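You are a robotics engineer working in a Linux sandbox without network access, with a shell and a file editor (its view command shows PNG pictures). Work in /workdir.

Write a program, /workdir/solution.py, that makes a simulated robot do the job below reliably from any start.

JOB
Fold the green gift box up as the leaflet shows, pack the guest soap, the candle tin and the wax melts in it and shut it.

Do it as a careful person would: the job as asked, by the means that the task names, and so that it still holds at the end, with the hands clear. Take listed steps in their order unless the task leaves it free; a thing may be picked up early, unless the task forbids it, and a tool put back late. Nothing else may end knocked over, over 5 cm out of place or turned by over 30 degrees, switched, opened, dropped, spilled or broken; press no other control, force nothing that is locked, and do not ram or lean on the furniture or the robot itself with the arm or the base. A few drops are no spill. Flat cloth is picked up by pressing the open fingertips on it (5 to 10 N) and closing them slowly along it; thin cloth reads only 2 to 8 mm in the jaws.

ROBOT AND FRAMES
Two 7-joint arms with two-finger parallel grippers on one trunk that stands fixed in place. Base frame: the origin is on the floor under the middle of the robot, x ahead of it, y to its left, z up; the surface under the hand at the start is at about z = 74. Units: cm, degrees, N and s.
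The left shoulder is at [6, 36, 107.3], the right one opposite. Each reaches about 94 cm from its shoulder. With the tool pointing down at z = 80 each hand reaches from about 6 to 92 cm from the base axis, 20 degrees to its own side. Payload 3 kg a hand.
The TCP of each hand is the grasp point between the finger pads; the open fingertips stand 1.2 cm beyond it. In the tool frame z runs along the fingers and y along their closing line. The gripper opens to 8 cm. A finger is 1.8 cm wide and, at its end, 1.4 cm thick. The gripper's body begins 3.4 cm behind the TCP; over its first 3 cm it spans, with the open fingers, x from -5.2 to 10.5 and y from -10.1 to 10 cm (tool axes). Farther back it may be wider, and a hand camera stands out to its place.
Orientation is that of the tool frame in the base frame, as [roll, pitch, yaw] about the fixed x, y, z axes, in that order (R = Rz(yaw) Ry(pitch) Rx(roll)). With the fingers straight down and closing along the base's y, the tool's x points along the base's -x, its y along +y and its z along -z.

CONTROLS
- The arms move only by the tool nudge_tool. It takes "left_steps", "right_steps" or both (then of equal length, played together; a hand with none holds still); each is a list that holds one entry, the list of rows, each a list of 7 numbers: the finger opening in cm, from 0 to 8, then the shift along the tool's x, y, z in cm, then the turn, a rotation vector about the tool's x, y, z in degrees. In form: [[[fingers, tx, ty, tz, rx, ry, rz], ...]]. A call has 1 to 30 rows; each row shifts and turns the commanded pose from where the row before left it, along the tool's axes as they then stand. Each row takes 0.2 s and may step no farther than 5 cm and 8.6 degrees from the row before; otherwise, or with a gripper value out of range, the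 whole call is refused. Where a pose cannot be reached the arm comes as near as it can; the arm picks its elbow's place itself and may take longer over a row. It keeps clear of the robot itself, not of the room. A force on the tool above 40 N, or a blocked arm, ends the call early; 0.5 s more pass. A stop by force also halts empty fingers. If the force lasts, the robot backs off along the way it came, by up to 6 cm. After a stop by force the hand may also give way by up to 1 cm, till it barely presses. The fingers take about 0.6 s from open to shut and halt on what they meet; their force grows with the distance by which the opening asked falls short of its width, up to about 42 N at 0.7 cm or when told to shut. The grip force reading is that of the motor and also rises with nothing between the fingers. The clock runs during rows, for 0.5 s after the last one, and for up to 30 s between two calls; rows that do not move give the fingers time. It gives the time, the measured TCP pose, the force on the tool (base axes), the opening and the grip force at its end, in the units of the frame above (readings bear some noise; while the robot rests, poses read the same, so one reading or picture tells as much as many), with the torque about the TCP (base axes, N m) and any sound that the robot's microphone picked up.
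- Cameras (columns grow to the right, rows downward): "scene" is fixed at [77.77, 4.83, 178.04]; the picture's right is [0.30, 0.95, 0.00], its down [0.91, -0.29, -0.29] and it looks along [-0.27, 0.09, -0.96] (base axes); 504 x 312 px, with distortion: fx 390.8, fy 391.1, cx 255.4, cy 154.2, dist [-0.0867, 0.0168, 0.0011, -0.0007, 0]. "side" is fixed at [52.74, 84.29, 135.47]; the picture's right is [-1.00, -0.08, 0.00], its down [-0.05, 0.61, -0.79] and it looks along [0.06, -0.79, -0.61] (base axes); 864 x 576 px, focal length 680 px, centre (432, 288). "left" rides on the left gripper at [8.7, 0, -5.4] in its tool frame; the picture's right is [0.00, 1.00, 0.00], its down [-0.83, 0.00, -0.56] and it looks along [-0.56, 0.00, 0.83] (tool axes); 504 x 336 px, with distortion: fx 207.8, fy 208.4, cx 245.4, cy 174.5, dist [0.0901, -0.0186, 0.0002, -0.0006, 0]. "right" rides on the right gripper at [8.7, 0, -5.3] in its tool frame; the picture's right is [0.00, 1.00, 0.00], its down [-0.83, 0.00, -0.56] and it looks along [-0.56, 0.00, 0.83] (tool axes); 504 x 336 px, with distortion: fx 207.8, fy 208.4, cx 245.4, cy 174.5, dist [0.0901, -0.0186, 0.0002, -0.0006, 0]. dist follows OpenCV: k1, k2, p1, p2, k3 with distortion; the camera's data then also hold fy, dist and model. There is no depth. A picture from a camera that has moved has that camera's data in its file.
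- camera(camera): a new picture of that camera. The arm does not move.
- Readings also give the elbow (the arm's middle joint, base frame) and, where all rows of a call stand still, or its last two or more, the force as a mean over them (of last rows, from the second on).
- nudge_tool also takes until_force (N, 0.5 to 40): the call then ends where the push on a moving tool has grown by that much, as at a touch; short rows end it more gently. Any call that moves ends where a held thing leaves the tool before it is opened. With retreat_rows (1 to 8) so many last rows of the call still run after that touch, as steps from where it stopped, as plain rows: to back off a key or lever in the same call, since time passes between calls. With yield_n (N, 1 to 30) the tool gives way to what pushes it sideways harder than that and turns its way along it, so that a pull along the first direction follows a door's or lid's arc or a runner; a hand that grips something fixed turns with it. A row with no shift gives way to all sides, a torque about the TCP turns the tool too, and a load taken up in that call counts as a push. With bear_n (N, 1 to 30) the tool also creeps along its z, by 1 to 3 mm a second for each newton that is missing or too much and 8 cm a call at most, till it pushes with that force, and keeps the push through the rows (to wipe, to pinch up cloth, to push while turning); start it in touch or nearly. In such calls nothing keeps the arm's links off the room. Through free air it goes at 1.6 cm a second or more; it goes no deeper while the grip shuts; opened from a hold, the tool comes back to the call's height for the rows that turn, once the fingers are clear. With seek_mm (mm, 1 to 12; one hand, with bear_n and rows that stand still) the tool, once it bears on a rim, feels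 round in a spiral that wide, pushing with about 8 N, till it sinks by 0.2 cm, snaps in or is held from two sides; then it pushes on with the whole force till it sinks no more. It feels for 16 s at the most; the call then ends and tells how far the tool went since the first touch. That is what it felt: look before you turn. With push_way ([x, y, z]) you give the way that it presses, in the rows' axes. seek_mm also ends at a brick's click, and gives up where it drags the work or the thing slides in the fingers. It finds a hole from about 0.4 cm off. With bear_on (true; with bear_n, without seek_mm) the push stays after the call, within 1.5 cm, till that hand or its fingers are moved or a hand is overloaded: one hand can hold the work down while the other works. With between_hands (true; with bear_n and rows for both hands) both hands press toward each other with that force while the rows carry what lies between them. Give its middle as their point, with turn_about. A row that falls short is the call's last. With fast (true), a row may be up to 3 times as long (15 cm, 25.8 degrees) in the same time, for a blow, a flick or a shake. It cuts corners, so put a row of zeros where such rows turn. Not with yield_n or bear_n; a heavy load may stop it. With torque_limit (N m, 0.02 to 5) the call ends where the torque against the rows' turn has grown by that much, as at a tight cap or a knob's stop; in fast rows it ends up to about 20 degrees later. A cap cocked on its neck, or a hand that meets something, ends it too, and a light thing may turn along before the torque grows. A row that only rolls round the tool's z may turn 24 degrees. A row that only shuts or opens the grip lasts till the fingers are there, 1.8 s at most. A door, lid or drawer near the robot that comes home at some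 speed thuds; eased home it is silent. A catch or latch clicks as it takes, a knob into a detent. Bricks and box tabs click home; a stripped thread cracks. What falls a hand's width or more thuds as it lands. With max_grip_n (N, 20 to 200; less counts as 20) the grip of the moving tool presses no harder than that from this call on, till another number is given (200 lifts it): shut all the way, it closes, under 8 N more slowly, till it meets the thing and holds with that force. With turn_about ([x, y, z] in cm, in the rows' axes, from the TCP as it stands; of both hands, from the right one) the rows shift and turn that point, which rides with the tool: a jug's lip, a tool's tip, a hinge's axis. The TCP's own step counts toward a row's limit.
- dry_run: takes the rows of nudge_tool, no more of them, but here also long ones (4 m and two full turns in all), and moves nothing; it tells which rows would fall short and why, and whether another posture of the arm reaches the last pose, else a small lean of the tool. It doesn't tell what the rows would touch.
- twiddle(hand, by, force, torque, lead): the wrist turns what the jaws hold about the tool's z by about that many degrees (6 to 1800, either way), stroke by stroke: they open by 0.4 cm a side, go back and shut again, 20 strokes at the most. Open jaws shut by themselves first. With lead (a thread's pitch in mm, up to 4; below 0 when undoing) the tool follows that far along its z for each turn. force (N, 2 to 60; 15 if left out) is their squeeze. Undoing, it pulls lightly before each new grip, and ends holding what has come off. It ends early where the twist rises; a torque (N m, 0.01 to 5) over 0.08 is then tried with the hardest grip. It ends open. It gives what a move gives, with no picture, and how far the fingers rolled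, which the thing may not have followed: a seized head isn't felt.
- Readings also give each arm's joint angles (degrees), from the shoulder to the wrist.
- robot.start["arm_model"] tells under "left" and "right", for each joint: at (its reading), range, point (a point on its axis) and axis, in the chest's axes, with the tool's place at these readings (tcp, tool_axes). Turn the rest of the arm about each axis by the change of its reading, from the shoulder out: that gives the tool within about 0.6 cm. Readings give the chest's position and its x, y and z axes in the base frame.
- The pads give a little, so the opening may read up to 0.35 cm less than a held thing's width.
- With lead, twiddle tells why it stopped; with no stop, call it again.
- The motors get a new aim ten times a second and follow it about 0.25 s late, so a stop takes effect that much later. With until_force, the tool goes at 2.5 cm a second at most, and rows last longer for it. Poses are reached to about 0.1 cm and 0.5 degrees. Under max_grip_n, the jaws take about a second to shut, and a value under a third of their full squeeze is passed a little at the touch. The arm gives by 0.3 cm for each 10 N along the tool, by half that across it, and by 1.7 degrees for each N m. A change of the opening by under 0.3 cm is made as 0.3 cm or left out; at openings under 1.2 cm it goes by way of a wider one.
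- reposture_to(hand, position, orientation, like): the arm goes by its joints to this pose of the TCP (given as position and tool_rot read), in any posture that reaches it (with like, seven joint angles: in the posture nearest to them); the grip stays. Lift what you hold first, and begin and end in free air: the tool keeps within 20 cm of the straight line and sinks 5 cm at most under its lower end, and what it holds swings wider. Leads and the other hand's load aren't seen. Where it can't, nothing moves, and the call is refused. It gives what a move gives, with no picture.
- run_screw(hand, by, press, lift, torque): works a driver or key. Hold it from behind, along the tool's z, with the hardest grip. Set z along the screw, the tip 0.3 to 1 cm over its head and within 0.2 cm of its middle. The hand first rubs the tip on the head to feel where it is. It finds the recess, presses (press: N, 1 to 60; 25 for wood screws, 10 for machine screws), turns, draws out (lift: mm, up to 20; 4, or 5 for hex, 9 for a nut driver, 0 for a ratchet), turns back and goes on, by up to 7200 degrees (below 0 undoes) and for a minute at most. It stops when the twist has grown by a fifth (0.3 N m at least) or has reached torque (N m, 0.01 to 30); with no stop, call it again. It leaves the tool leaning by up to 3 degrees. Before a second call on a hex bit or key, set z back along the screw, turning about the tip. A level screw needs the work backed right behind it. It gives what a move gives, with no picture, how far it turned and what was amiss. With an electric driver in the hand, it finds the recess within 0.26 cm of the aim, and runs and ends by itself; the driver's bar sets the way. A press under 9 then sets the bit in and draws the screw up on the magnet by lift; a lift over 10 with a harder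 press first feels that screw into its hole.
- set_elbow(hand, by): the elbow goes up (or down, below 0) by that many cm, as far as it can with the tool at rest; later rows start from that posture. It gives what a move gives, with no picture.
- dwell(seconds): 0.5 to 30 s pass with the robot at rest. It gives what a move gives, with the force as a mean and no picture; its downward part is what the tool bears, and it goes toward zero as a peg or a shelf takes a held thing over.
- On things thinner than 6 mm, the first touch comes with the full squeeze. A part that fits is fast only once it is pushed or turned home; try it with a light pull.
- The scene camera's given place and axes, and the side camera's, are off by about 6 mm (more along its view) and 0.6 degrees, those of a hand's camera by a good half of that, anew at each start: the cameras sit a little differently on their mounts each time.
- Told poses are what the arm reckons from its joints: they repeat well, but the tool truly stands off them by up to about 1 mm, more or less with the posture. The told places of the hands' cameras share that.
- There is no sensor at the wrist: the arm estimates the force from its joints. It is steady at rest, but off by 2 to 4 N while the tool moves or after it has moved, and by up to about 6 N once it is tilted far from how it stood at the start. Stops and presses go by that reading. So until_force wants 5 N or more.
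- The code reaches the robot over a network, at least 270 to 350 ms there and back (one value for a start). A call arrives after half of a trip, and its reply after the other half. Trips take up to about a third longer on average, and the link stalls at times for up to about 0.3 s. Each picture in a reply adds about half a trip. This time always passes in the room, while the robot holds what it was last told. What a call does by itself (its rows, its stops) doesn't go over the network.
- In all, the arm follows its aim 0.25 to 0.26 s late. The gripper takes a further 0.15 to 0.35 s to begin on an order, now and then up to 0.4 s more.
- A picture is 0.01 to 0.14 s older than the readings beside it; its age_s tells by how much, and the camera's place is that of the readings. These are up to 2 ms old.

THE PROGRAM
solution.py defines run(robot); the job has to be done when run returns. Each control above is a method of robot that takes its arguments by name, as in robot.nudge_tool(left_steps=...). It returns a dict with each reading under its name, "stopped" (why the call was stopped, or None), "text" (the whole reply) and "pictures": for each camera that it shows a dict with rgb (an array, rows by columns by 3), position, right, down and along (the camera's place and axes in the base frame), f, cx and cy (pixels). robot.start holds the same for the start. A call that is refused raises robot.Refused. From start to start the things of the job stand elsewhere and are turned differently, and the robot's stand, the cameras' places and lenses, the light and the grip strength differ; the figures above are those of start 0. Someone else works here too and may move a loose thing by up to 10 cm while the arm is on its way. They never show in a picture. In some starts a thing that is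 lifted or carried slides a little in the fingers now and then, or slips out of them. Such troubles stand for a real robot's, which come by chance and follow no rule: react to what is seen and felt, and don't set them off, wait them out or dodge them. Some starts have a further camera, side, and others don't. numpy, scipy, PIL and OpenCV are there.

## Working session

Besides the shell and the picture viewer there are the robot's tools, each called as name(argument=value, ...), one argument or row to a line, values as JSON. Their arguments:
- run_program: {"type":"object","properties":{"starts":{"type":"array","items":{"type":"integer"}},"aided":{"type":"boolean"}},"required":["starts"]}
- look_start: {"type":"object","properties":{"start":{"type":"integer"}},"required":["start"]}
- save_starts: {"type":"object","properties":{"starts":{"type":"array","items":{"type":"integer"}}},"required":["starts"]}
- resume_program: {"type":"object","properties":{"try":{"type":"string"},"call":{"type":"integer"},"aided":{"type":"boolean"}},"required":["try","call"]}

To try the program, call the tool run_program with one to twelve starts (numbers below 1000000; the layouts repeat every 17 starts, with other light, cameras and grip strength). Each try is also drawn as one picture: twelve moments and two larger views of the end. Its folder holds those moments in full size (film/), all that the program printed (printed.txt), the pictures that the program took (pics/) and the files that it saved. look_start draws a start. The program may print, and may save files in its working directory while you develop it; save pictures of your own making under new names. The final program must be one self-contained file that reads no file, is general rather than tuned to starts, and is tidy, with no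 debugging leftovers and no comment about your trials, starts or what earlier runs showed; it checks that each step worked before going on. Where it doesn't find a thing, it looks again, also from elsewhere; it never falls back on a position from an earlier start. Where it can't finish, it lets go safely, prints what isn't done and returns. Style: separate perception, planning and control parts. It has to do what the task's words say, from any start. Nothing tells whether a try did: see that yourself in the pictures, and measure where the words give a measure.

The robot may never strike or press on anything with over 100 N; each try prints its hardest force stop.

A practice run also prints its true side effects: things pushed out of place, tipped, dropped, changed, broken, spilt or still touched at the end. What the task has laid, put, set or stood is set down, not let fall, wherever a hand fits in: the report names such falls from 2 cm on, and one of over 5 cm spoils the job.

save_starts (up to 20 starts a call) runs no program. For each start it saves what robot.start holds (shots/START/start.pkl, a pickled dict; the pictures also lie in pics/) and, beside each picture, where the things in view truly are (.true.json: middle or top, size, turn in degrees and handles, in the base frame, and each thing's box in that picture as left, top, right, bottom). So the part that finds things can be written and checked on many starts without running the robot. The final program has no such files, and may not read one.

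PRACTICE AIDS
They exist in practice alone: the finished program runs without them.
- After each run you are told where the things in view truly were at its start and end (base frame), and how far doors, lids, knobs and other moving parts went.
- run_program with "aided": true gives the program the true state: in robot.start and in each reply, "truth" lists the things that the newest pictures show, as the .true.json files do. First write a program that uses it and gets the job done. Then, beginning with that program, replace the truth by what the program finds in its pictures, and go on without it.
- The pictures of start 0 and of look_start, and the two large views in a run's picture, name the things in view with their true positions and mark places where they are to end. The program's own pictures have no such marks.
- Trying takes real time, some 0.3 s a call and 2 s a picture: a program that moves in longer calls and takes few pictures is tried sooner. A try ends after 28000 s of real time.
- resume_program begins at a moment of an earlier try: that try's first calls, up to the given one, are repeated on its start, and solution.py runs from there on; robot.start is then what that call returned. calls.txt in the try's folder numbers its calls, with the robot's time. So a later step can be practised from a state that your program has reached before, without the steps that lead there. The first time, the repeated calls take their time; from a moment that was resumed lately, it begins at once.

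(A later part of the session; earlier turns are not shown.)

View /workdir/v/a.png

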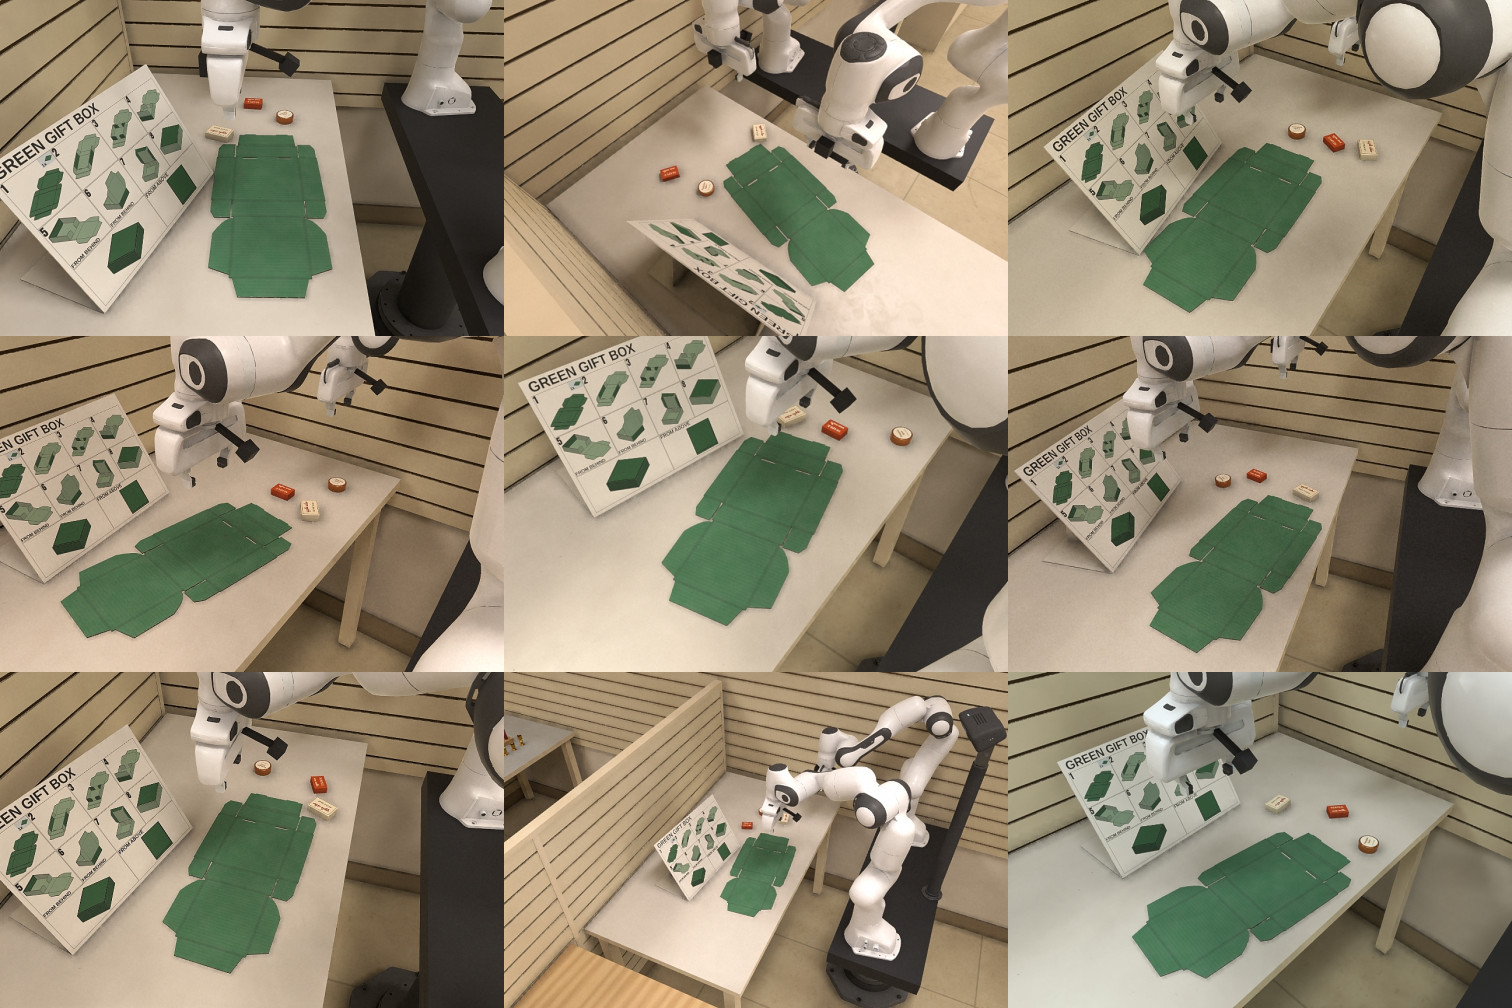

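View /workdir/v/c.png

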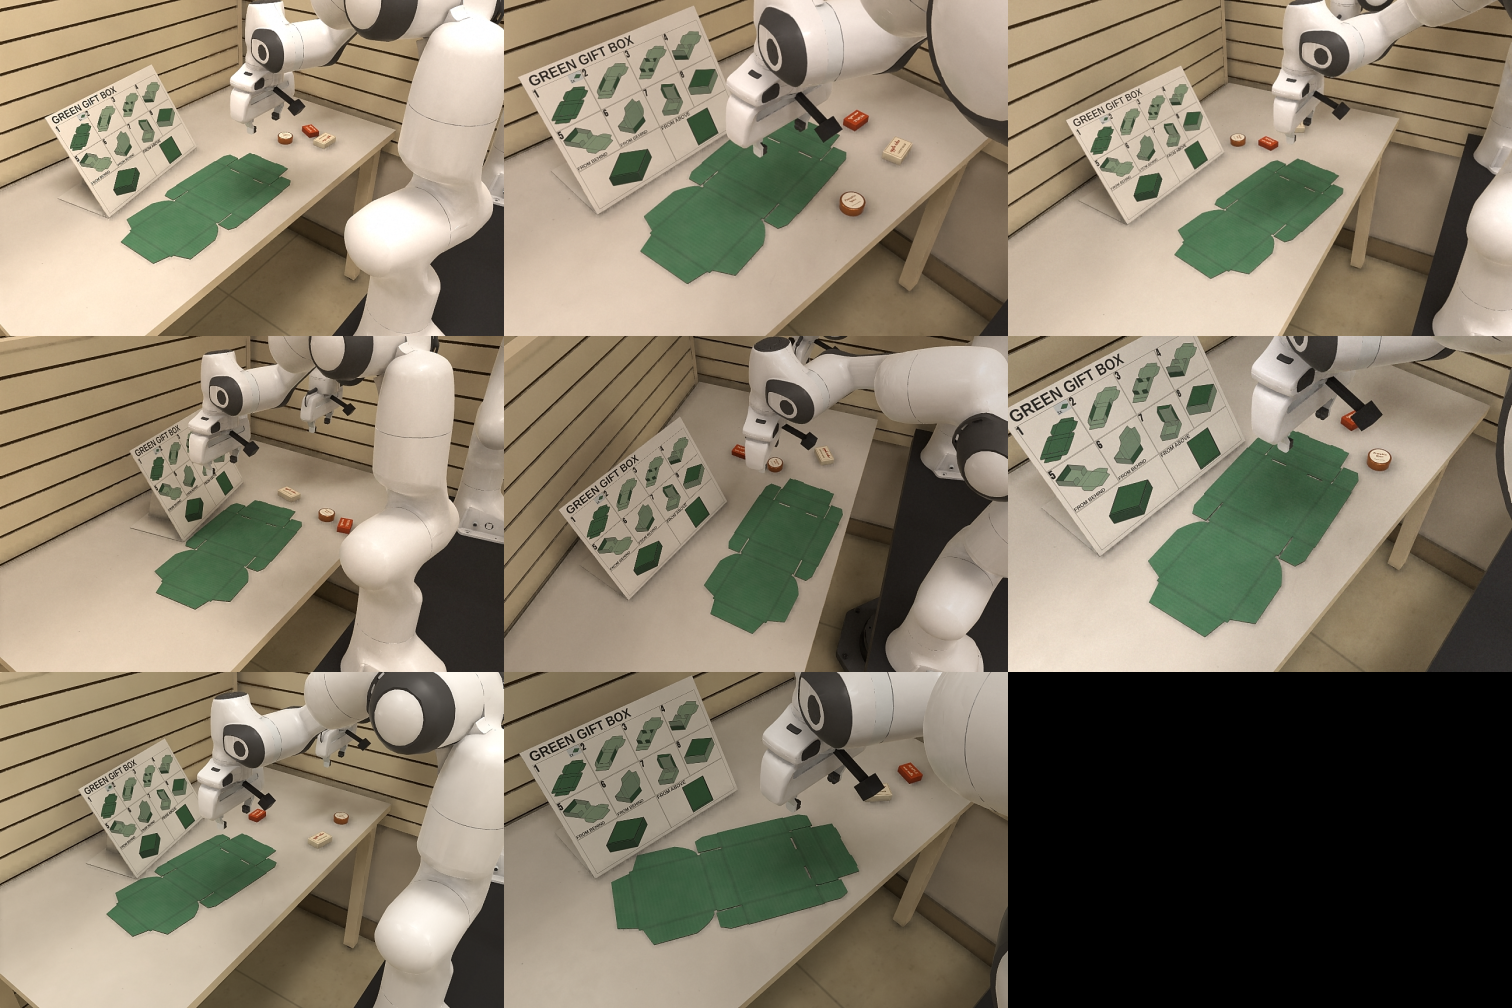

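View /workdir/v/b.png

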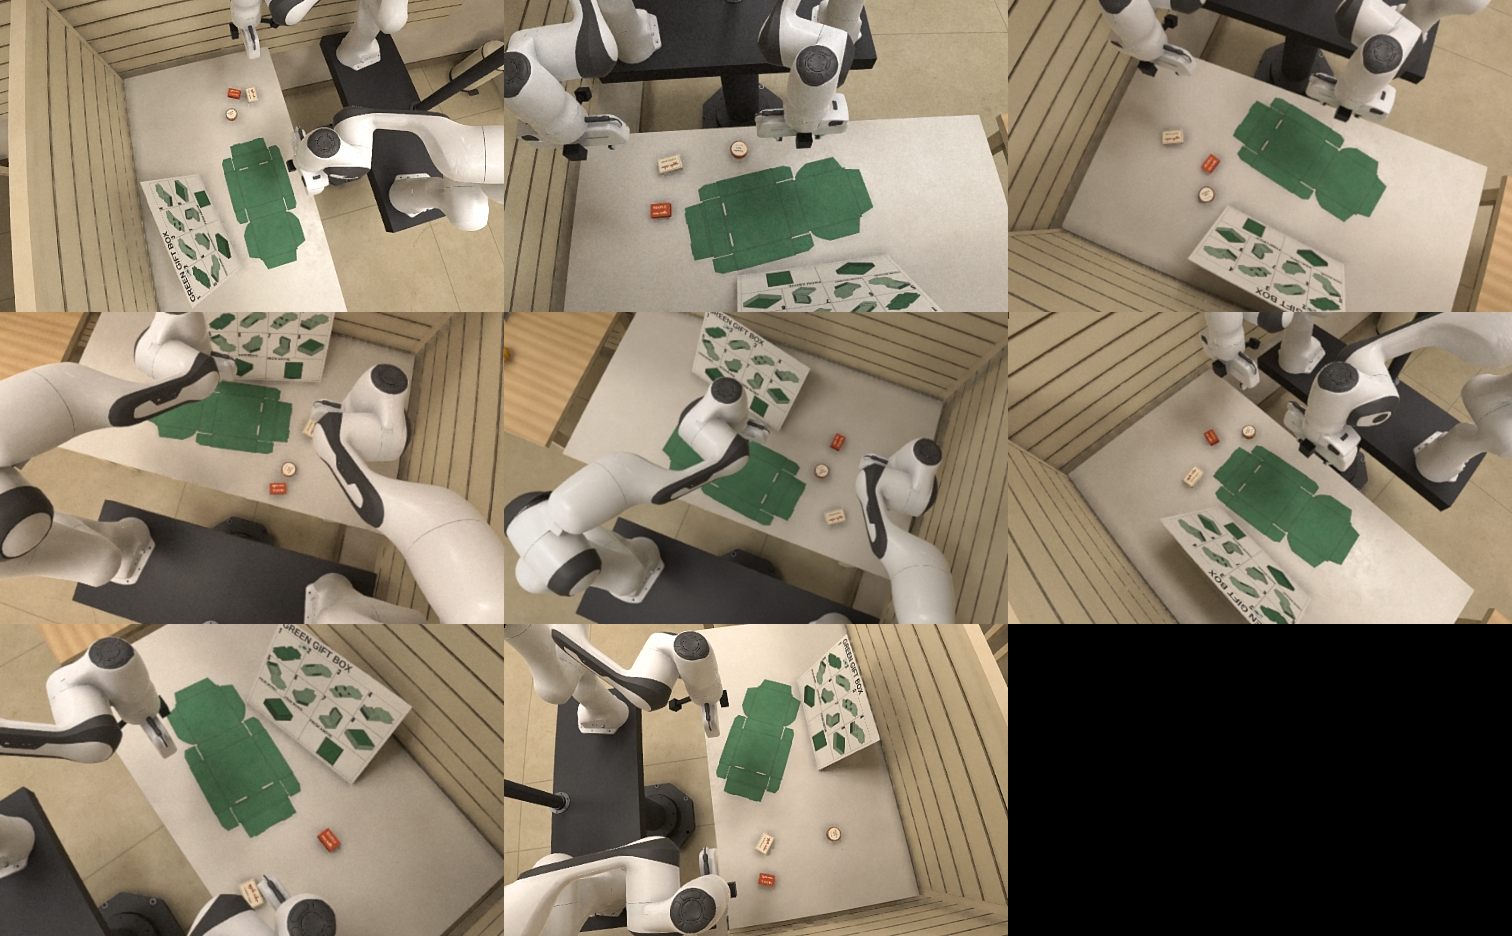

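```bash
cd /workdir; python3 -c "
import json,pickle,cv2,numpy as np
im=cv2.imread('shots/10/pics/000_side.png')
cv2.imwrite('v/a.png',cv2.resize(im[40:380,10:420],None,fx=3.6,fy=3.6,interpolation=cv2.INTER_CUBIC))
im=cv2.imread('shots/14/pics/000_side.png')
cv2.imwrite('v/b.png',cv2.resize(im[0:390,0:430],None,fx=3.4,fy=3.4,interpolation=cv2.INTER_CUBIC))
"
```

```text
(no output)
```

View /workdir/v/b.png

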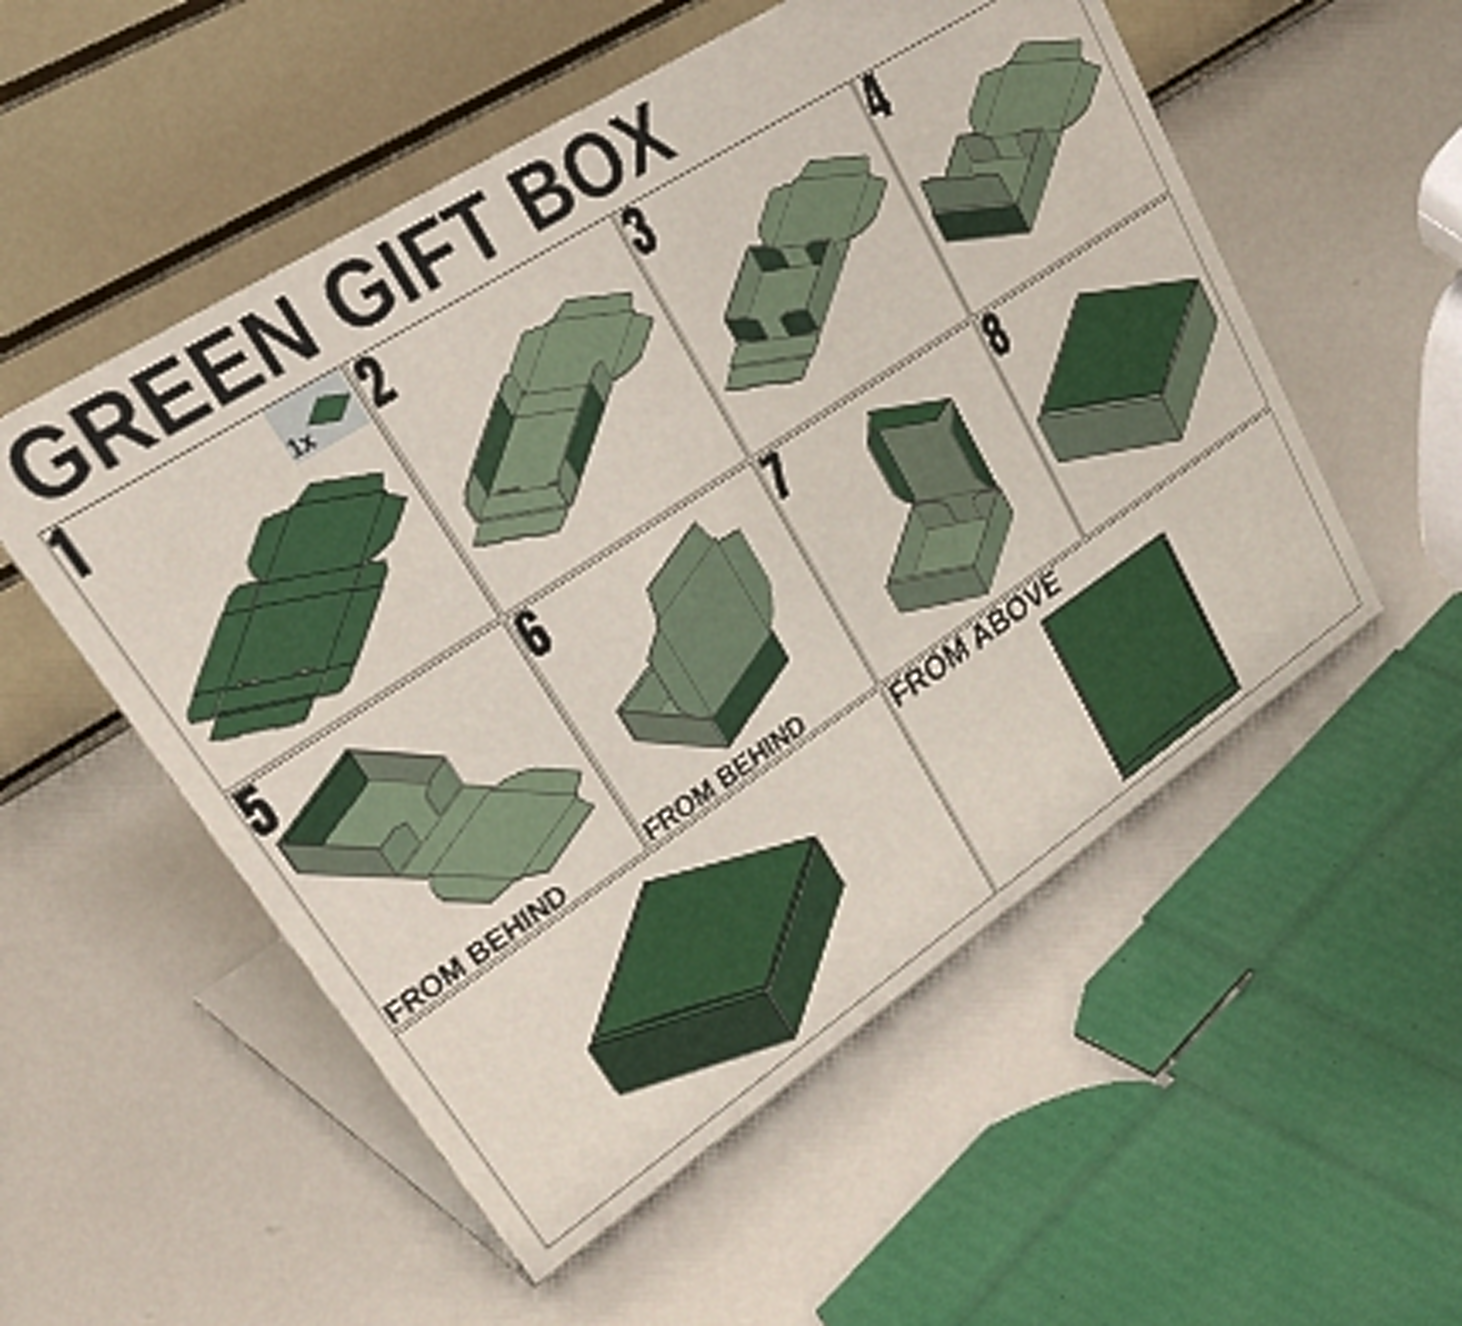

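```bash
cd /workdir; cat > geo0.py <<'E'
import json,pickle,cv2,numpy as np,collections
acc=collections.defaultdict(list)
for i in range(17):
  th={}
  for c in ['scene','side','left','right']:
    for t in json.load(open(f'shots/{i}/pics/000_{c}.true.json'))['things']: th[t['name']]=t
  b=th['green gift box']; c=np.array(b['centre'][:2])
  f=np.array(th['green gift box lid flap']['pivot'][:2]) if 'green gift box lid flap' in th else None
  if f is None: continue
  v=(f-c)/np.linalg.norm(f-c); u=np.array([v[1],-v[0]])
  L=lambda p:[ (np.array(p[:2])-c)@u,(np.array(p[:2])-c)@v,p[2]]
  for n,t in th.items():
    for k in ('centre','pivot','top'):
      if k in t and n.startswith('green'): acc[n,k].append(L(t[k]))
    if 'handles' in t: acc[n,'h'].append(L(t['handles'][0]))
    if 'shut_open' in t: acc[n,'so'].append(t['shut_open']+[t['now']])
  if 'gift box leaflet' in th: print(i,'leaflet',np.round(L(th['gift box leaflet']['centre']),1),th['gift box leaflet']['yaw']-b['yaw'])
  print(i,[np.round(L(th[n]['centre'])[:2],1).tolist() for n in ('guest soap','candle tin','wax melts')])
for k in sorted(acc): print(k,len(acc[k]),np.round(np.mean(acc[k],0),2),np.round(np.std(acc[k],0),2))
E
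python3 geo0.py
```

```text
0 leaflet [30.  14.7 87.3] -111.0
0 [[13.1, -18.4], [-5.8, -27.8], [3.7, -36.4]]
5 leaflet [39.  10.8 87.3] -73.0
5 [[-2.5, -24.9], [23.5, -17.7], [15.7, -26.0]]
8 [[22.4, -20.9], [-6.8, -26.9], [8.7, -31.9]]
10 [[-21.4, -21.0], [-20.9, 0.2], [-8.2, -25.8]]
15 [[-15.0, -32.6], [-12.2, -48.8], [11.0, -30.5]]
('green gift box', 'centre') 5 [ 0.   0.  74.1] [0. 0. 0.]
('green gift box back wall', 'centre') 5 [-1.000e-02  1.118e+01  7.410e+01] [0.02 0.05 0.  ]
('green gift box back wall', 'pivot') 5 [1.00e-02 8.65e+00 7.41e+01] [0.03 0.05 0.  ]
('green gift box back wall', 'so') 5 [90.  0.  0.] [0. 0. 0.]
('green gift box front wall', 'centre') 3 [ 2.000e-02 -1.121e+01  7.410e+01] [0.08 0.01 0.  ]
('green gift box front wall', 'pivot') 3 [-1.00e-02 -8.68e+00  7.41e+01] [0.07 0.01 0.  ]
('green gift box front wall', 'so') 3 [90.  0.  0.] [0. 0. 0.]
('green gift box inner wall', 'centre') 3 [-3.000e-02 -1.682e+01  7.410e+01] [0.01 0.02 0.  ]
('green gift box inner wall', 'h') 3 [-5.000e-02 -1.843e+01  7.410e+01] [0.01 0.02 0.  ]
('green gift box inner wall', 'pivot') 3 [-2.000e-02 -1.431e+01  7.410e+01] [0.03 0.02 0.  ]
('green gift box inner wall', 'so') 3 [90.  0.  0.] [0. 0. 0.]
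('green gift box inside', 'top') 5 [-0.    0.18 74.3 ] [0.02 0.04 0.  ]
('green gift box left back ear', 'centre') 5 [-10.64  11.1   74.1 ] [0.02 0.03 0.  ]
('green gift box left back ear', 'h') 5 [-9.64 13.26 74.1 ] [0.03 0.04 0.  ]
('green gift box left back ear', 'pivot') 5 [-10.74   8.32  74.1 ] [0.01 0.05 0.  ]
('green gift box left back ear', 'so') 5 [90.  0.  0.] [0. 0. 0.]
('green gift box left front ear', 'centre') 2 [-10.63 -11.27  74.1 ] [0.03 0.05 0.  ]
('green gift box left front ear', 'h') 2 [ -9.65 -13.53  74.1 ] [0.04 0.01 0.  ]
('green gift box left front ear', 'pivot') 2 [-10.73  -8.34  74.1 ] [0.08 0.02 0.  ]
('green gift box left front ear', 'so') 2 [90.  0.  0.] [0. 0. 0.]
('green gift box left lid wing', 'centre') 5 [-9.64 22.16 74.1 ] [0.02 0.05 0.  ]
('green gift box left lid wing', 'h') 5 [-11.13  23.32  74.1 ] [0.02 0.03 0.  ]
('green gift box left lid wing', 'pivot') 5 [-7.71 21.84 74.1 ] [0.02 0.03 0.  ]
('green gift box left lid wing', 'so') 5 [90.  0.  0.] [0. 0. 0.]
('green gift box left side', 'centre') 4 [-1.067e+01  2.000e-02  7.410e+01] [0.05 0.04 0.  ]
('green gift box left side', 'pivot') 4 [-8.14e+00  2.00e-02  7.41e+01] [0.01 0.02 0.  ]
('green gift box left side', 'so') 4 [90.  0.  0.] [0. 0. 0.]
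('green gift box lid', 'centre') 5 [-0.   21.83 74.1 ] [0.03 0.03 0.  ]
('green gift box lid', 'pivot') 5 [-0.   13.66 74.1 ] [0.04 0.02 0.  ]
('green gift box lid', 'so') 5 [90.  0.  0.] [0. 0. 0.]
('green gift box lid flap', 'centre') 5 [1.000e-02 3.202e+01 7.410e+01] [0.04 0.04 0.  ]
('green gift box lid flap', 'h') 5 [-1.000e-02  3.337e+01  7.410e+01] [0.04 0.02 0.  ]
('green gift box lid flap', 'pivot') 5 [-0.   29.96 74.1 ] [0.   0.03 0.  ]
('green gift box lid flap', 'so') 5 [90.  0.  0.] [0. 0. 0.]
('green gift box right back ear', 'centre') 5 [10.65 11.13 74.1 ] [0.03 0.04 0.  ]
('green gift box right back ear', 'h') 5 [10.22 13.3  74.1 ] [0.04 0.04 0.  ]
('green gift box right back ear', 'pivot') 5 [10.71  8.33 74.1 ] [0.03 0.04 0.  ]
('green gift box right back ear', 'so') 5 [90.  0.  0.] [0. 0. 0.]
('green gift box right front ear', 'centre') 1 [ 10.67 -11.25  74.1 ] [0. 0. 0.]
('green gift box right front ear', 'h') 1 [ 10.2  -13.55  74.1 ] [0. 0. 0.]
('green gift box right front ear', 'pivot') 1 [10.74 -8.31 74.1 ] [0. 0. 0.]
('green gift box right front ear', 'so') 1 [90.  0.  0.] [0. 0. 0.]
('green gift box right lid wing', 'centre') 4 [ 9.62 22.19 74.1 ] [0.03 0.04 0.  ]
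('green gift box right lid wing', 'h') 4 [11.09 23.3  74.1 ] [0.03 0.04 0.  ]
('green gift box right lid wing', 'pivot') 4 [ 7.71 21.84 74.1 ] [0.02 0.03 0.  ]
('green gift box right lid wing', 'so') 4 [90.  0.  0.] [0. 0. 0.]
('green gift box right side', 'centre') 4 [10.65  0.   74.1 ] [0.03 0.03 0.  ]
('green gift box right side', 'pivot') 4 [8.18e+00 3.00e-02 7.41e+01] [0.05 0.03 0.  ]
('green gift box right side', 'so') 4 [90.  0.  0.] [0. 0. 0.]
('green gift box wall top', 'centre') 2 [-4.000e-02 -1.399e+01  7.410e+01] [0.03 0.01 0.  ]
('green gift box wall top', 'pivot') 2 [-3.000e-02 -1.364e+01  7.410e+01] [0.08 0.07 0.  ]
('green gift box wall top', 'so') 2 [90.  0.  0.] [0. 0. 0.]
```

```bash
cd /workdir; cat > ortho.py <<'E'
import json,pickle,cv2,numpy as np
def proj(p,P):
    d=P-p['position']; z=d@p['along']; x=d@p['right']/z; y=d@p['down']/z
    if 'dist' in p:
        k1,k2,p1,p2,k3=p['dist']; r2=x*x+y*y; g=1+k1*r2+k2*r2*r2+k3*r2**3
        x,y=x*g+2*p1*x*y+p2*(r2+2*x*x), y*g+p1*(r2+2*y*y)+2*p2*x*y
    return np.stack([p['cx']+p['f']*x,p['cy']+p.get('fy',p['f'])*y],-1)
def truth(i):
  th={}
  for c in ['scene','side','left','right']:
    for t in json.load(open(f'shots/{i}/pics/000_{c}.true.json'))['things']: th[t['name']]=t
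  return th
if __name__=='__main__':
  S=25
  U,V=np.meshgrid(np.arange(-16,16,1/S),np.arange(37,-22,-1/S))
  outs=[]
  for i in [0,14,16,4,8,2,3,5,6]:
    th=truth(i); s=pickle.load(open(f'shots/{i}/start.pkl','rb'))
    b=th['green gift box']; a=np.radians(b['yaw']); c=b['centre']
    P=np.stack([c[0]+U*np.cos(a)-V*np.sin(a),c[1]+U*np.sin(a)+V*np.cos(a),U*0+74.25],-1)
    p=s['pictures']['side']; m=proj(p,P).astype(np.float32)
    o=cv2.remap(p['rgb'][...,::-1].copy(),m[...,0]-.5,m[...,1]-.5,cv2.INTER_CUBIC)
    outs.append(o)
  def g(o):
    o=o.astype(np.float32); return cv2.GaussianBlur(np.clip((o[...,1]-o[...,2])/(o[...,1]+10)*3,0,1),(0,0),3)
  ref=g(outs[0]); al=[]
  for o in outs:
    H=np.eye(3,dtype=np.float32)
    cc,H=cv2.findTransformECC(cv2.GaussianBlur(ref,(0,0),10),cv2.GaussianBlur(g(o),(0,0),10),H,cv2.MOTION_HOMOGRAPHY,(3,100,1e-6))
    cc,H=cv2.findTransformECC(ref,g(o),H,cv2.MOTION_HOMOGRAPHY,(3,100,1e-6))
    print(cc)
    al.append(cv2.warpPerspective(o,H,o.shape[1::-1],flags=cv2.INTER_CUBIC|cv2.WARP_INVERSE_MAP).astype(np.float32))
  m=np.median(al,0).astype(np.uint8)
  cv2.imwrite('v/ortho.png',m)
  for u in range(-15,16,5): cv2.line(m,(int((u+16)*S),0),(int((u+16)*S),20),(0,0,255)); cv2.putText(m,str(u),(int((u+16)*S),35),0,.5,(0,0,255))
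  for v in range(-20,37,5): cv2.line(m,(0,int((37-v)*S)),(20,int((37-v)*S)),(0,0,255)); cv2.putText(m,str(v),(22,int((37-v)*S)),0,.5,(0,0,255))
  cv2.imwrite('v/a.png',m)
E
python3 ortho.py
```

```text
0.9999997004412986
0.9755643607039305
0.9934923685465096
0.995911343873943
0.9962532090737417
0.9974012407633355
0.9951118743271681
0.99641493291387
0.9982865899342782
```

View /workdir/v/a.png

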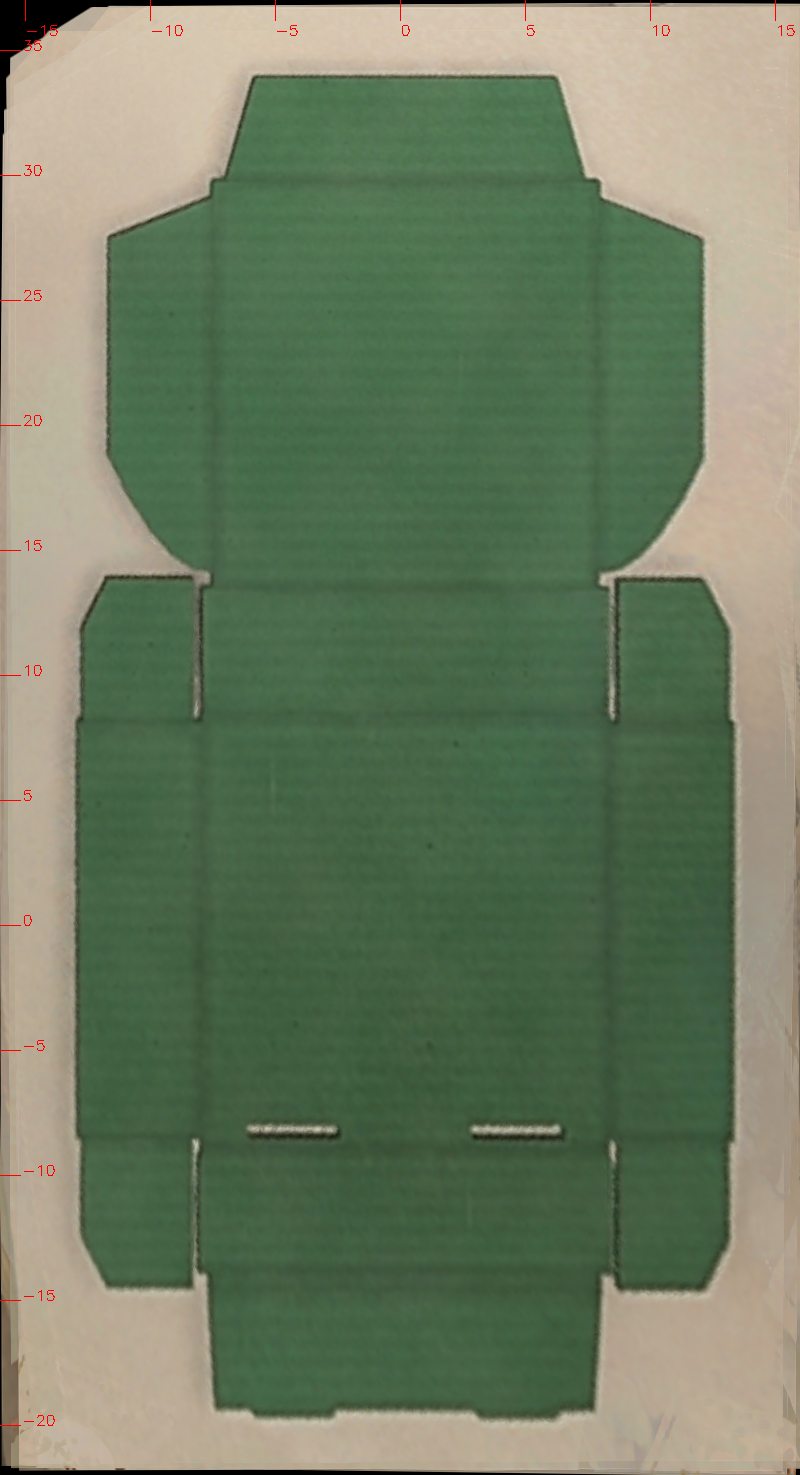

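```bash
cd /workdir; python3 -m pip list 2>/dev/null | head -30; mkdir -p dev; cat > dev/base.py <<'E'
import math, pickle
import numpy as np, cv2
from scipy.spatial.transform import Rotation as Rot
np.set_printoptions(precision=2, suppress=True, linewidth=160)
def unit(v):
    v=np.asarray(v,float); return v/np.linalg.norm(v)
def rot(axis,deg): return Rot.from_rotvec(unit(axis)*np.radians(deg)).as_matrix()
def frame(z,x=None,y=None):
    z=unit(z)
    if x is not None:
        x=unit(np.asarray(x,float)-z*np.dot(x,z)); y=np.cross(z,x)
    else:
        y=unit(np.asarray(y,float)-z*np.dot(y,z)); x=np.cross(y,z)
    return np.stack([x,y,z],1)
def pose_of(r,h):
    return np.array(r[h+'_position'],float),Rot.from_euler('xyz',r[h+'_tool_rot'],degrees=True).as_matrix()
class Rig:
    def __init__(s,robot):
        s.robot=robot; s.r=robot.start; s.n=0
        s.cmd={h:pose_of(s.r,h) for h in('left','right')}
        s.grip={h:min(8.,max(0.,s.r[h+'_grip_width'])) for h in s.cmd}
        s.truth={}; s.note(s.r)
    def note(s,r):
        s.r=r
        t=r.get('truth')
        if t:
            for x in (t['things'] if isinstance(t,dict) else t): s.truth[x['name'].replace('green gift box ','')]=dict(x,n=s.n)
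    def sync(s,h): s.cmd[h]=pose_of(s.r,h)
    def line(s,a,b,step=4.0,turn=7.5,n=None):
        rv=Rot.from_matrix(a[1].T@b[1]).as_rotvec()
        n=n or max(1,math.ceil(max(np.linalg.norm(b[0]-a[0])/step,np.degrees(np.linalg.norm(rv))/turn)))
        return [(a[0]+(b[0]-a[0])*k/n,a[1]@Rot.from_rotvec(rv*k/n).as_matrix()) for k in range(1,n+1)]
    def path(s,h,way,step=4.0,turn=7.5):
        out=[];cur=s.cmd[h];g=s.grip[h]
        for w in way:
            if len(w)>2: g=w[2]
            w=(np.asarray(w[0],float),w[1])
            out+=[p+(g,) for p in s.line(cur,w,step,turn)];cur=w
        return out
    def play(s,paths,**kw):
        n=max(len(p) for p in paths.values())
        paths={h:p+[p[-1]]*(n-len(p)) for h,p in paths.items()}
        for i in range(0,n,30):
            a={}
            for h,p in paths.items():
                rows=[];cur=s.cmd[h]
                for q in p[i:i+30]:
                    rows.append([float(q[2])]+(cur[1].T@(q[0]-cur[0])).tolist()+Rot.from_matrix(cur[1].T@q[1]).as_rotvec(degrees=True).tolist());cur=q
                a[h+'_steps']=[rows]; s.cmd[h]=cur[:2]; s.grip[h]=cur[2]
            r=s.robot.nudge_tool(**a,**kw); s.n+=1; s.note(r)
            if r['stopped'] or 'bear_n' in kw or 'yield_n' in kw:
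                if r['stopped']: print('STOP',r['stopped'])
                for h in paths: s.sync(h)
                if r['stopped']: break
        return r
    def go(s,left=None,right=None,step=4.0,turn=7.5,**kw):
        return s.play({h:s.path(h,w,step,turn) for h,w in(('left',left),('right',right)) if w},**kw)
    def cam(s,c,name=None):
        r=s.robot.camera(camera=c); s.n+=1; s.note(r); p=r['pictures'][c]
        if name: pickle.dump(dict(p,r={k:v for k,v in r.items() if k!='pictures'}),open(name+'.pkl','wb')); cv2.imwrite(name+'.png',p['rgb'][...,::-1])
        return p
    def err(s,h):
        p,R=pose_of(s.r,h); return p-s.cmd[h][0],Rot.from_matrix(R@s.cmd[h][1].T).as_rotvec(degrees=True)
    def show(s,tag=''):
        print(tag,'t=%.1f'%s.r['clock'],'call',s.n,*[f"| {h[0]} e{s.err(h)[0]} {np.linalg.norm(s.err(h)[1]):.1f}d F{np.array(s.r[h+'_contact_force'])} g{s.r[h+'_grip_width']}" for h in s.cmd])
    def angles(s):
        print('   ',{k:v['now'] for k,v in s.truth.items() if 'now' in v and abs(v['now'])>0.4}, s.truth['green gift box']['centre'],s.truth['green gift box']['yaw'],s.truth['green gift box']['tilt'])
E
cat > dev/e1.py <<'E'
def run(robot):
    g=Rig(robot)
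    print(type(robot.start['truth']),len(robot.start['truth']))
    D=frame([0,0,-1],x=[-1,0,0])
    r=g.go(left=[([50,15,100],D,0)],right=[([50,-25,100],D)])
    print(r['text']); print(r.keys(), r['pictures'].keys(), len(r['truth'])); g.show()
    # left hand looks at the right one
    RL=frame([0,-1,-1],x=[0,1,-1])
    for nm,Rr,gr in(('a',D,8),('b',frame([0,0,-1],x=[0,-1,0]),8),('c',frame([0,0,-1],x=[0,-1,0]),0)):
        RL=rot([1,0,0],-56)@frame([0,0,-1],x=[0,1,0]) if False else frame([0,-.56,-.83],x=[0,.83,-.56])
        r=g.go(left=[([52,10,92],RL,8)],right=[([52,-12,95],Rr,gr)]); g.show(nm)
        print(r['text'][-600:])
        g.cam('left','h_'+nm); g.cam('side','s_'+nm)
    r=robot.dry_run(left_steps=[[[8,0,0,30,0,0,0]]]); print(r['text'], r.keys())
E
cat dev/base.py dev/e1.py > solution.py
```

```text
(no output)
```

run_program(
  starts=[6],
  aided=true,
)

```text
start 6: the program ran to its end; ended at 14 s after 11 calls; force stops 0; side effects: none; picture: runs/002_start6/film.png
truly, at the start (base frame, cm): green gift box middle [58.0, -5.0, 74.1], turned -2.0 degrees; guest soap middle [44.0, -22.3, 75.1], turned -26.0 degrees; green gift box inside top [58.0, -4.8, 74.3], turned -2.0 degrees; candle tin middle [64.4, -35.8, 75.1], turned -15.0 degrees; wax melts middle [46.7, -32.6, 75.0], turned 111.0 degrees; green gift box back wall middle [58.5, 6.2, 74.1], turned to -0.0 degrees (shut 90.0, open 0.0); green gift box right back ear middle [69.1, 5.7, 74.1], turned to 0.0 degrees (shut 90.0, open 0.0); green gift box right side middle [68.7, -5.4, 74.1], turned to -0.0 degrees (shut 90.0, open 0.0); green gift box lid middle [58.9, 16.8, 74.1], turned to 0.0 degrees (shut 90.0, open 0.0); green gift box left back ear middle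 [47.8, 6.6, 74.1], turned to 0.0 degrees (shut 90.0, open 0.0); green gift box right lid wing middle [68.6, 16.7, 74.1], turned to 0.0 degrees (shut 90.0, open 0.0); green gift box left side middle [47.4, -4.5, 74.1], turned to -0.0 degrees (shut 90.0, open 0.0); green gift box left lid wing middle [49.3, 17.6, 74.1], turned to 0.0 degrees (shut 90.0, open 0.0); green gift box front wall middle [57.5, -16.2, 74.1], turned to -0.0 degrees (shut 90.0, open 0.0); gift box leaflet middle [89.5, 11.9, 87.3], turned -103.0 degrees; green gift box right front ear middle [68.2, -16.7, 74.1], turned to -0.0 degrees (shut 90.0, open 0.0)
truly, at the end (base frame, cm): green gift box middle [58.0, -5.0, 74.1], turned -2.0 degrees; guest soap middle [44.0, -22.3, 75.1], turned -26.0 degrees; green gift box inside top [58.0, -4.8, 74.3], turned -2.0 degrees; candle tin middle [64.4, -35.8, 75.1], turned -15.0 degrees; wax melts middle [46.7, -32.6, 75.0], turned 111.0 degrees; green gift box left back ear middle [47.8, 6.6, 74.1], turned to 0.0 degrees (shut 90.0, open 0.0); green gift box back wall middle [58.5, 6.2, 74.1], turned to -0.0 degrees (shut 90.0, open 0.0); green gift box left lid wing middle [49.3, 17.6, 74.1], turned to 0.0 degrees (shut 90.0, open 0.0); green gift box lid middle [58.9, 16.8, 74.1], turned to 0.0 degrees (shut 90.0, open 0.0); green gift box left front ear middle [46.9, -15.8, 74.1], turned to -0.0 degrees (shut 90.0, open 0.0); green gift box front wall middle [57.5, -16.2, 74.1], turned to -0.0 degrees (shut 90.0, open 0.0); green gift box left side middle [47.4, -4.5, 74.1], turned to -0.0 degrees (shut 90.0, open 0.0); green gift box wall top middle [57.4, -19.0, 74.1], turned to -0.0 degrees (shut 90.0, open 0.0); green gift box inner wall middle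 [57.3, -21.8, 74.1], turned to 0.0 degrees (shut 90.0, open 0.0); green gift box right back ear middle [69.1, 5.7, 74.1], turned to 0.0 degrees (shut 90.0, open 0.0); green gift box right lid wing middle [68.6, 16.7, 74.1], turned to 0.0 degrees (shut 90.0, open 0.0)
truly, parts that move: green gift box back wall turns from 90 (shut) to 0 (open) degrees: -0 at the start, -0 to -0 on the way, -0 at the end; green gift box right back ear turns from 90 (shut) to 0 (open) degrees: 0 at the start, 0 to 0 on the way, 0 at the end; green gift box right side turns from 90 (shut) to 0 (open) degrees: -0 at the start, -0 to -0 on the way, -0 at the end; green gift box lid turns from 90 (shut) to 0 (open) degrees: 0 at the start, 0 to 0 on the way, 0 at the end; green gift box left back ear turns from 90 (shut) to 0 (open) degrees: 0 at the start, 0 to 0 on the way, 0 at the end; green gift box right lid wing turns from 90 (shut) to 0 (open) degrees: 0 at the start, 0 to 0 on the way, 0 at the end; green gift box left side turns from 90 (shut) to 0 (open) degrees: -0 at the start, -0 to -0 on the way, -0 at the end; green gift box left lid wing turns from 90 (shut) to 0 (open) degrees: 0 at the start, 0 to 0 on the way, 0 at the end
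t joints allow a turn about the tool's z of", 'chest position', 'chest axes', 'truth', 'pictures']) dict_keys([]) 16
 t=2.1 call 1 | l e[ 0.02 -0.05 -0.06] 0.1d F[-1.7  0.5  0.9] g0.0 | r e[-0.01  0.08  0.01] 0.2d F[-0.3  1.4  0.7] g8.0
a t=5.6 call 2 | l e[ 0.05 -0.03  0.04] 0.2d F[-0.4 -0.4  0.8] g7.97 | r e[-0.03 -0.01  0.02] 0.1d F[-0.1  1.  -1.1] g8.0
 8.1, 1.4, 135.9, 59.5, 35.7, -114.9]
left_elbow: [17.51, 30.81, 137.39]
right_position: [51.97, -12.01, 95.02]
right_tool_rot: [180.0, 0.1, -179.9]
right_contact_force: [-0.1, 1.0, -1.1]
right_torque: [-0.16, -0.06, 0.03]
right_grip_width: 8.0
right_grip_force: 0.0
right_joint angles: [1.8, 5.2, 25.8, 132.2, -3.3, 43.1, 29.9]
right_elbow: [16.11, -32.11, 138.1]
left joints allow a turn about the tool's z of: [90.0, -230.0]
right joints allow a turn about the tool's z of: [90.0, -240.0]
chest position: [-0.01, -0.0, 107.32]
chest axes: [[1.0, 0.0, 0.0001], [0.0, 1.0, 0.0], [-0.0001, 0.0, 1.0]]
b t=9.8 call 5 | l e[ 0.05 -0.03  0.03] 0.2d F[-0.3 -0.7  0.7] g7.97 | r e[-0.01  0.01  0.01] 0.1d F[1.1 1.2 0.5] g8.0
: [23.4, 8.1, 1.4, 135.9, 59.5, 35.7, -114.8]
left_elbow: [17.51, 30.81, 137.39]
right_position: [51.99, -11.99, 95.01]
right_tool_rot: [179.9, -0.1, -90.0]
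right_contact_force: [1.1, 1.2, 0.5]
right_torque: [-0.26, 0.06, -0.12]
right_grip_width: 8.0
right_grip_force: 0.1
right_joint angles: [-2.1, 5.5, 29.7, 132.1, -4.0, 43.4, -59.6]
right_elbow: [16.29, -32.3, 138.09]
left joints allow a turn about the tool's z of: [90.0, -230.0]
right joints allow a turn about the tool's z of: [180.0, -150.0]
chest position: [0.0, -0.0, 107.32]
chest axes: [[1.0, 0.0, 0.0], [0.0, 1.0, 0.0], [0.0, 0.0, 1.0]]
c t=12.9 call 8 | l e[ 0.05 -0.02  0.03] 0.2d F[-0.3 -0.5  0.8] g7.97 | r e[-0.02  0.01  0.01] 0.2d F[1.  1.3 0.6] g0.0
 -114.8]
left_elbow: [17.51, 30.81, 137.39]
right_position: [51.98, -11.99, 95.01]
right_tool_rot: [179.9, -0.1, -90.2]
right_contact_force: [1.0, 1.3, 0.6]
right_mean force: [1.0, 1.24, 0.52]
right_torque: [-0.27, 0.07, -0.12]
right_grip_width: 0.0
right_grip_force: 26.6
right_joint angles: [-2.1, 5.5, 29.7, 132.1, -4.0, 43.3, -59.3]
right_elbow: [16.29, -32.3, 138.09]
left joints allow a turn about the tool's z of: [90.0, -230.0]
right joints allow a turn about the tool's z of: [180.0, -150.0]
chest position: [0.0, -0.0, 107.32]
chest axes: [[1.0, 0.0, 0.0], [0.0, 1.0, 0.0], [0.0, 0.0, 1.0]]
every row is in reach dict_keys(['stopped', 'text', 'every row is in reach', 'truth', 'pictures'])
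```

```bash
cd /workdir; ls runs/002_start6 runs/002_start6/*/; head -c 1500 runs/002_start6/printed.txt; cat runs/002_start6/calls.txt; cd runs/002_start6; python3 -c "
import cv2,numpy as np,glob
ims=[cv2.imread(glob.glob(f'**/h_{k}.png',recursive=True)[0]) for k in 'abc']
cv2.imwrite('/workdir/v/a.png',np.hstack(ims))
"
```

```text
runs/002_start6:
calls.txt
film
film.png
h_a.pkl
h_a.png
h_b.pkl
h_b.png
h_c.pkl
h_c.png
pics
printed.txt
s_a.pkl
s_a.png
s_b.pkl
s_b.png
s_c.pkl
s_c.png
solution.py

runs/002_start6/film/:
00_0s.png
01_0s.png
02_6s.png
03_6s.png
04_6s.png
05_6s.png
06_11s.png
07_11s.png
08_11s.png
09_11s.png
10_14s.png
11_14s.png

runs/002_start6/pics/:
000_left.json
000_left.png
000_right.json
000_right.png
000_scene.json
000_scene.png
000_side.json
000_side.png
004_left.json
004_left.png
005_side.json
005_side.png
007_left.json
007_left.png
008_side.json
008_side.png
011_left.json
011_left.png
012_side.json
012_side.png
<class 'list'> 16
clock: 2.1
left_position: [50.02, 14.95, 99.94]
left_tool_rot: [179.9, 0.0, 180.0]
left_contact_force: [-1.7, 0.5, 0.9]
left_torque: [-0.21, -0.2, 0.15]
left_grip_width: 0.0
left_grip_force: 26.2
left_joint angles: [22.6, -4.8, 3.0, 135.6, 0.2, 49.2, 25.4]
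left_elbow: [11.0, 33.52, 139.52]
right_position: [49.99, -24.92, 100.01]
right_tool_rot: [-179.8, 0.0, 180.0]
right_contact_force: [-0.3, 1.4, 0.7]
right_torque: [-0.09, -0.2, 0.02]
right_grip_width: 8.0
right_grip_force: 0.0
right_joint angles: [-4.3, -11.1, 18.4, 141.9, 4.4, 48.8, 10.9]
right_elbow: [7.8, -33.5, 139.81]
left joints allow a turn about the tool's z of: [230.0, -90.0]
right joints allow a turn about the tool's z of: [110.0, -220.0]
chest position: [-0.02, -0.01, 107.32]
chest axes: [[1.0, 0.0001, 0.0002], [-0.0001, 1.0, 0.0001], [-0.0002, -0.0001, 1.0]]
dict_keys(['stopped', 'text', 'clock', 'left_position', 'left_tool_rot', 'left_contact_force', 'left_torque', 'left_grip_width', 'left_grip_force', 'left_joint angles', 'left_elbow', 'right_position', 'right_tool_rot', 'right_contact_force', 'right_torque', 'right_grip_width', 'right_grip_force', 'right_joint angles', 'right_elbow', "left joints allow a turn about the tool's z of", "right joints allow a turn about the tool's z of", 'chest position', 'chest axes', 'truth', 'pictures']) dict_keys([]) 16
 t=2.1 call 1 | l e[ 0.02 -0.05 -0.06] 0.1d F[-1.7  0.5  0.9] g0.0 | r e[-0.01  0.08  0.01] 0.2d F[-0.3  1.4  0.7] g8.0
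a t=5.6 call 2 | l e[1 2.1 s nudge_tool
2 5.6 s nudge_tool
3 5.9 s camera
4 6.4 s camera
5 9.8 s nudge_tool
6 10.2 s camera
7 10.7 s camera
8 12.9 s nudge_tool
9 13.2 s camera
10 13.7 s camera
11 14.2 s dry_run
```

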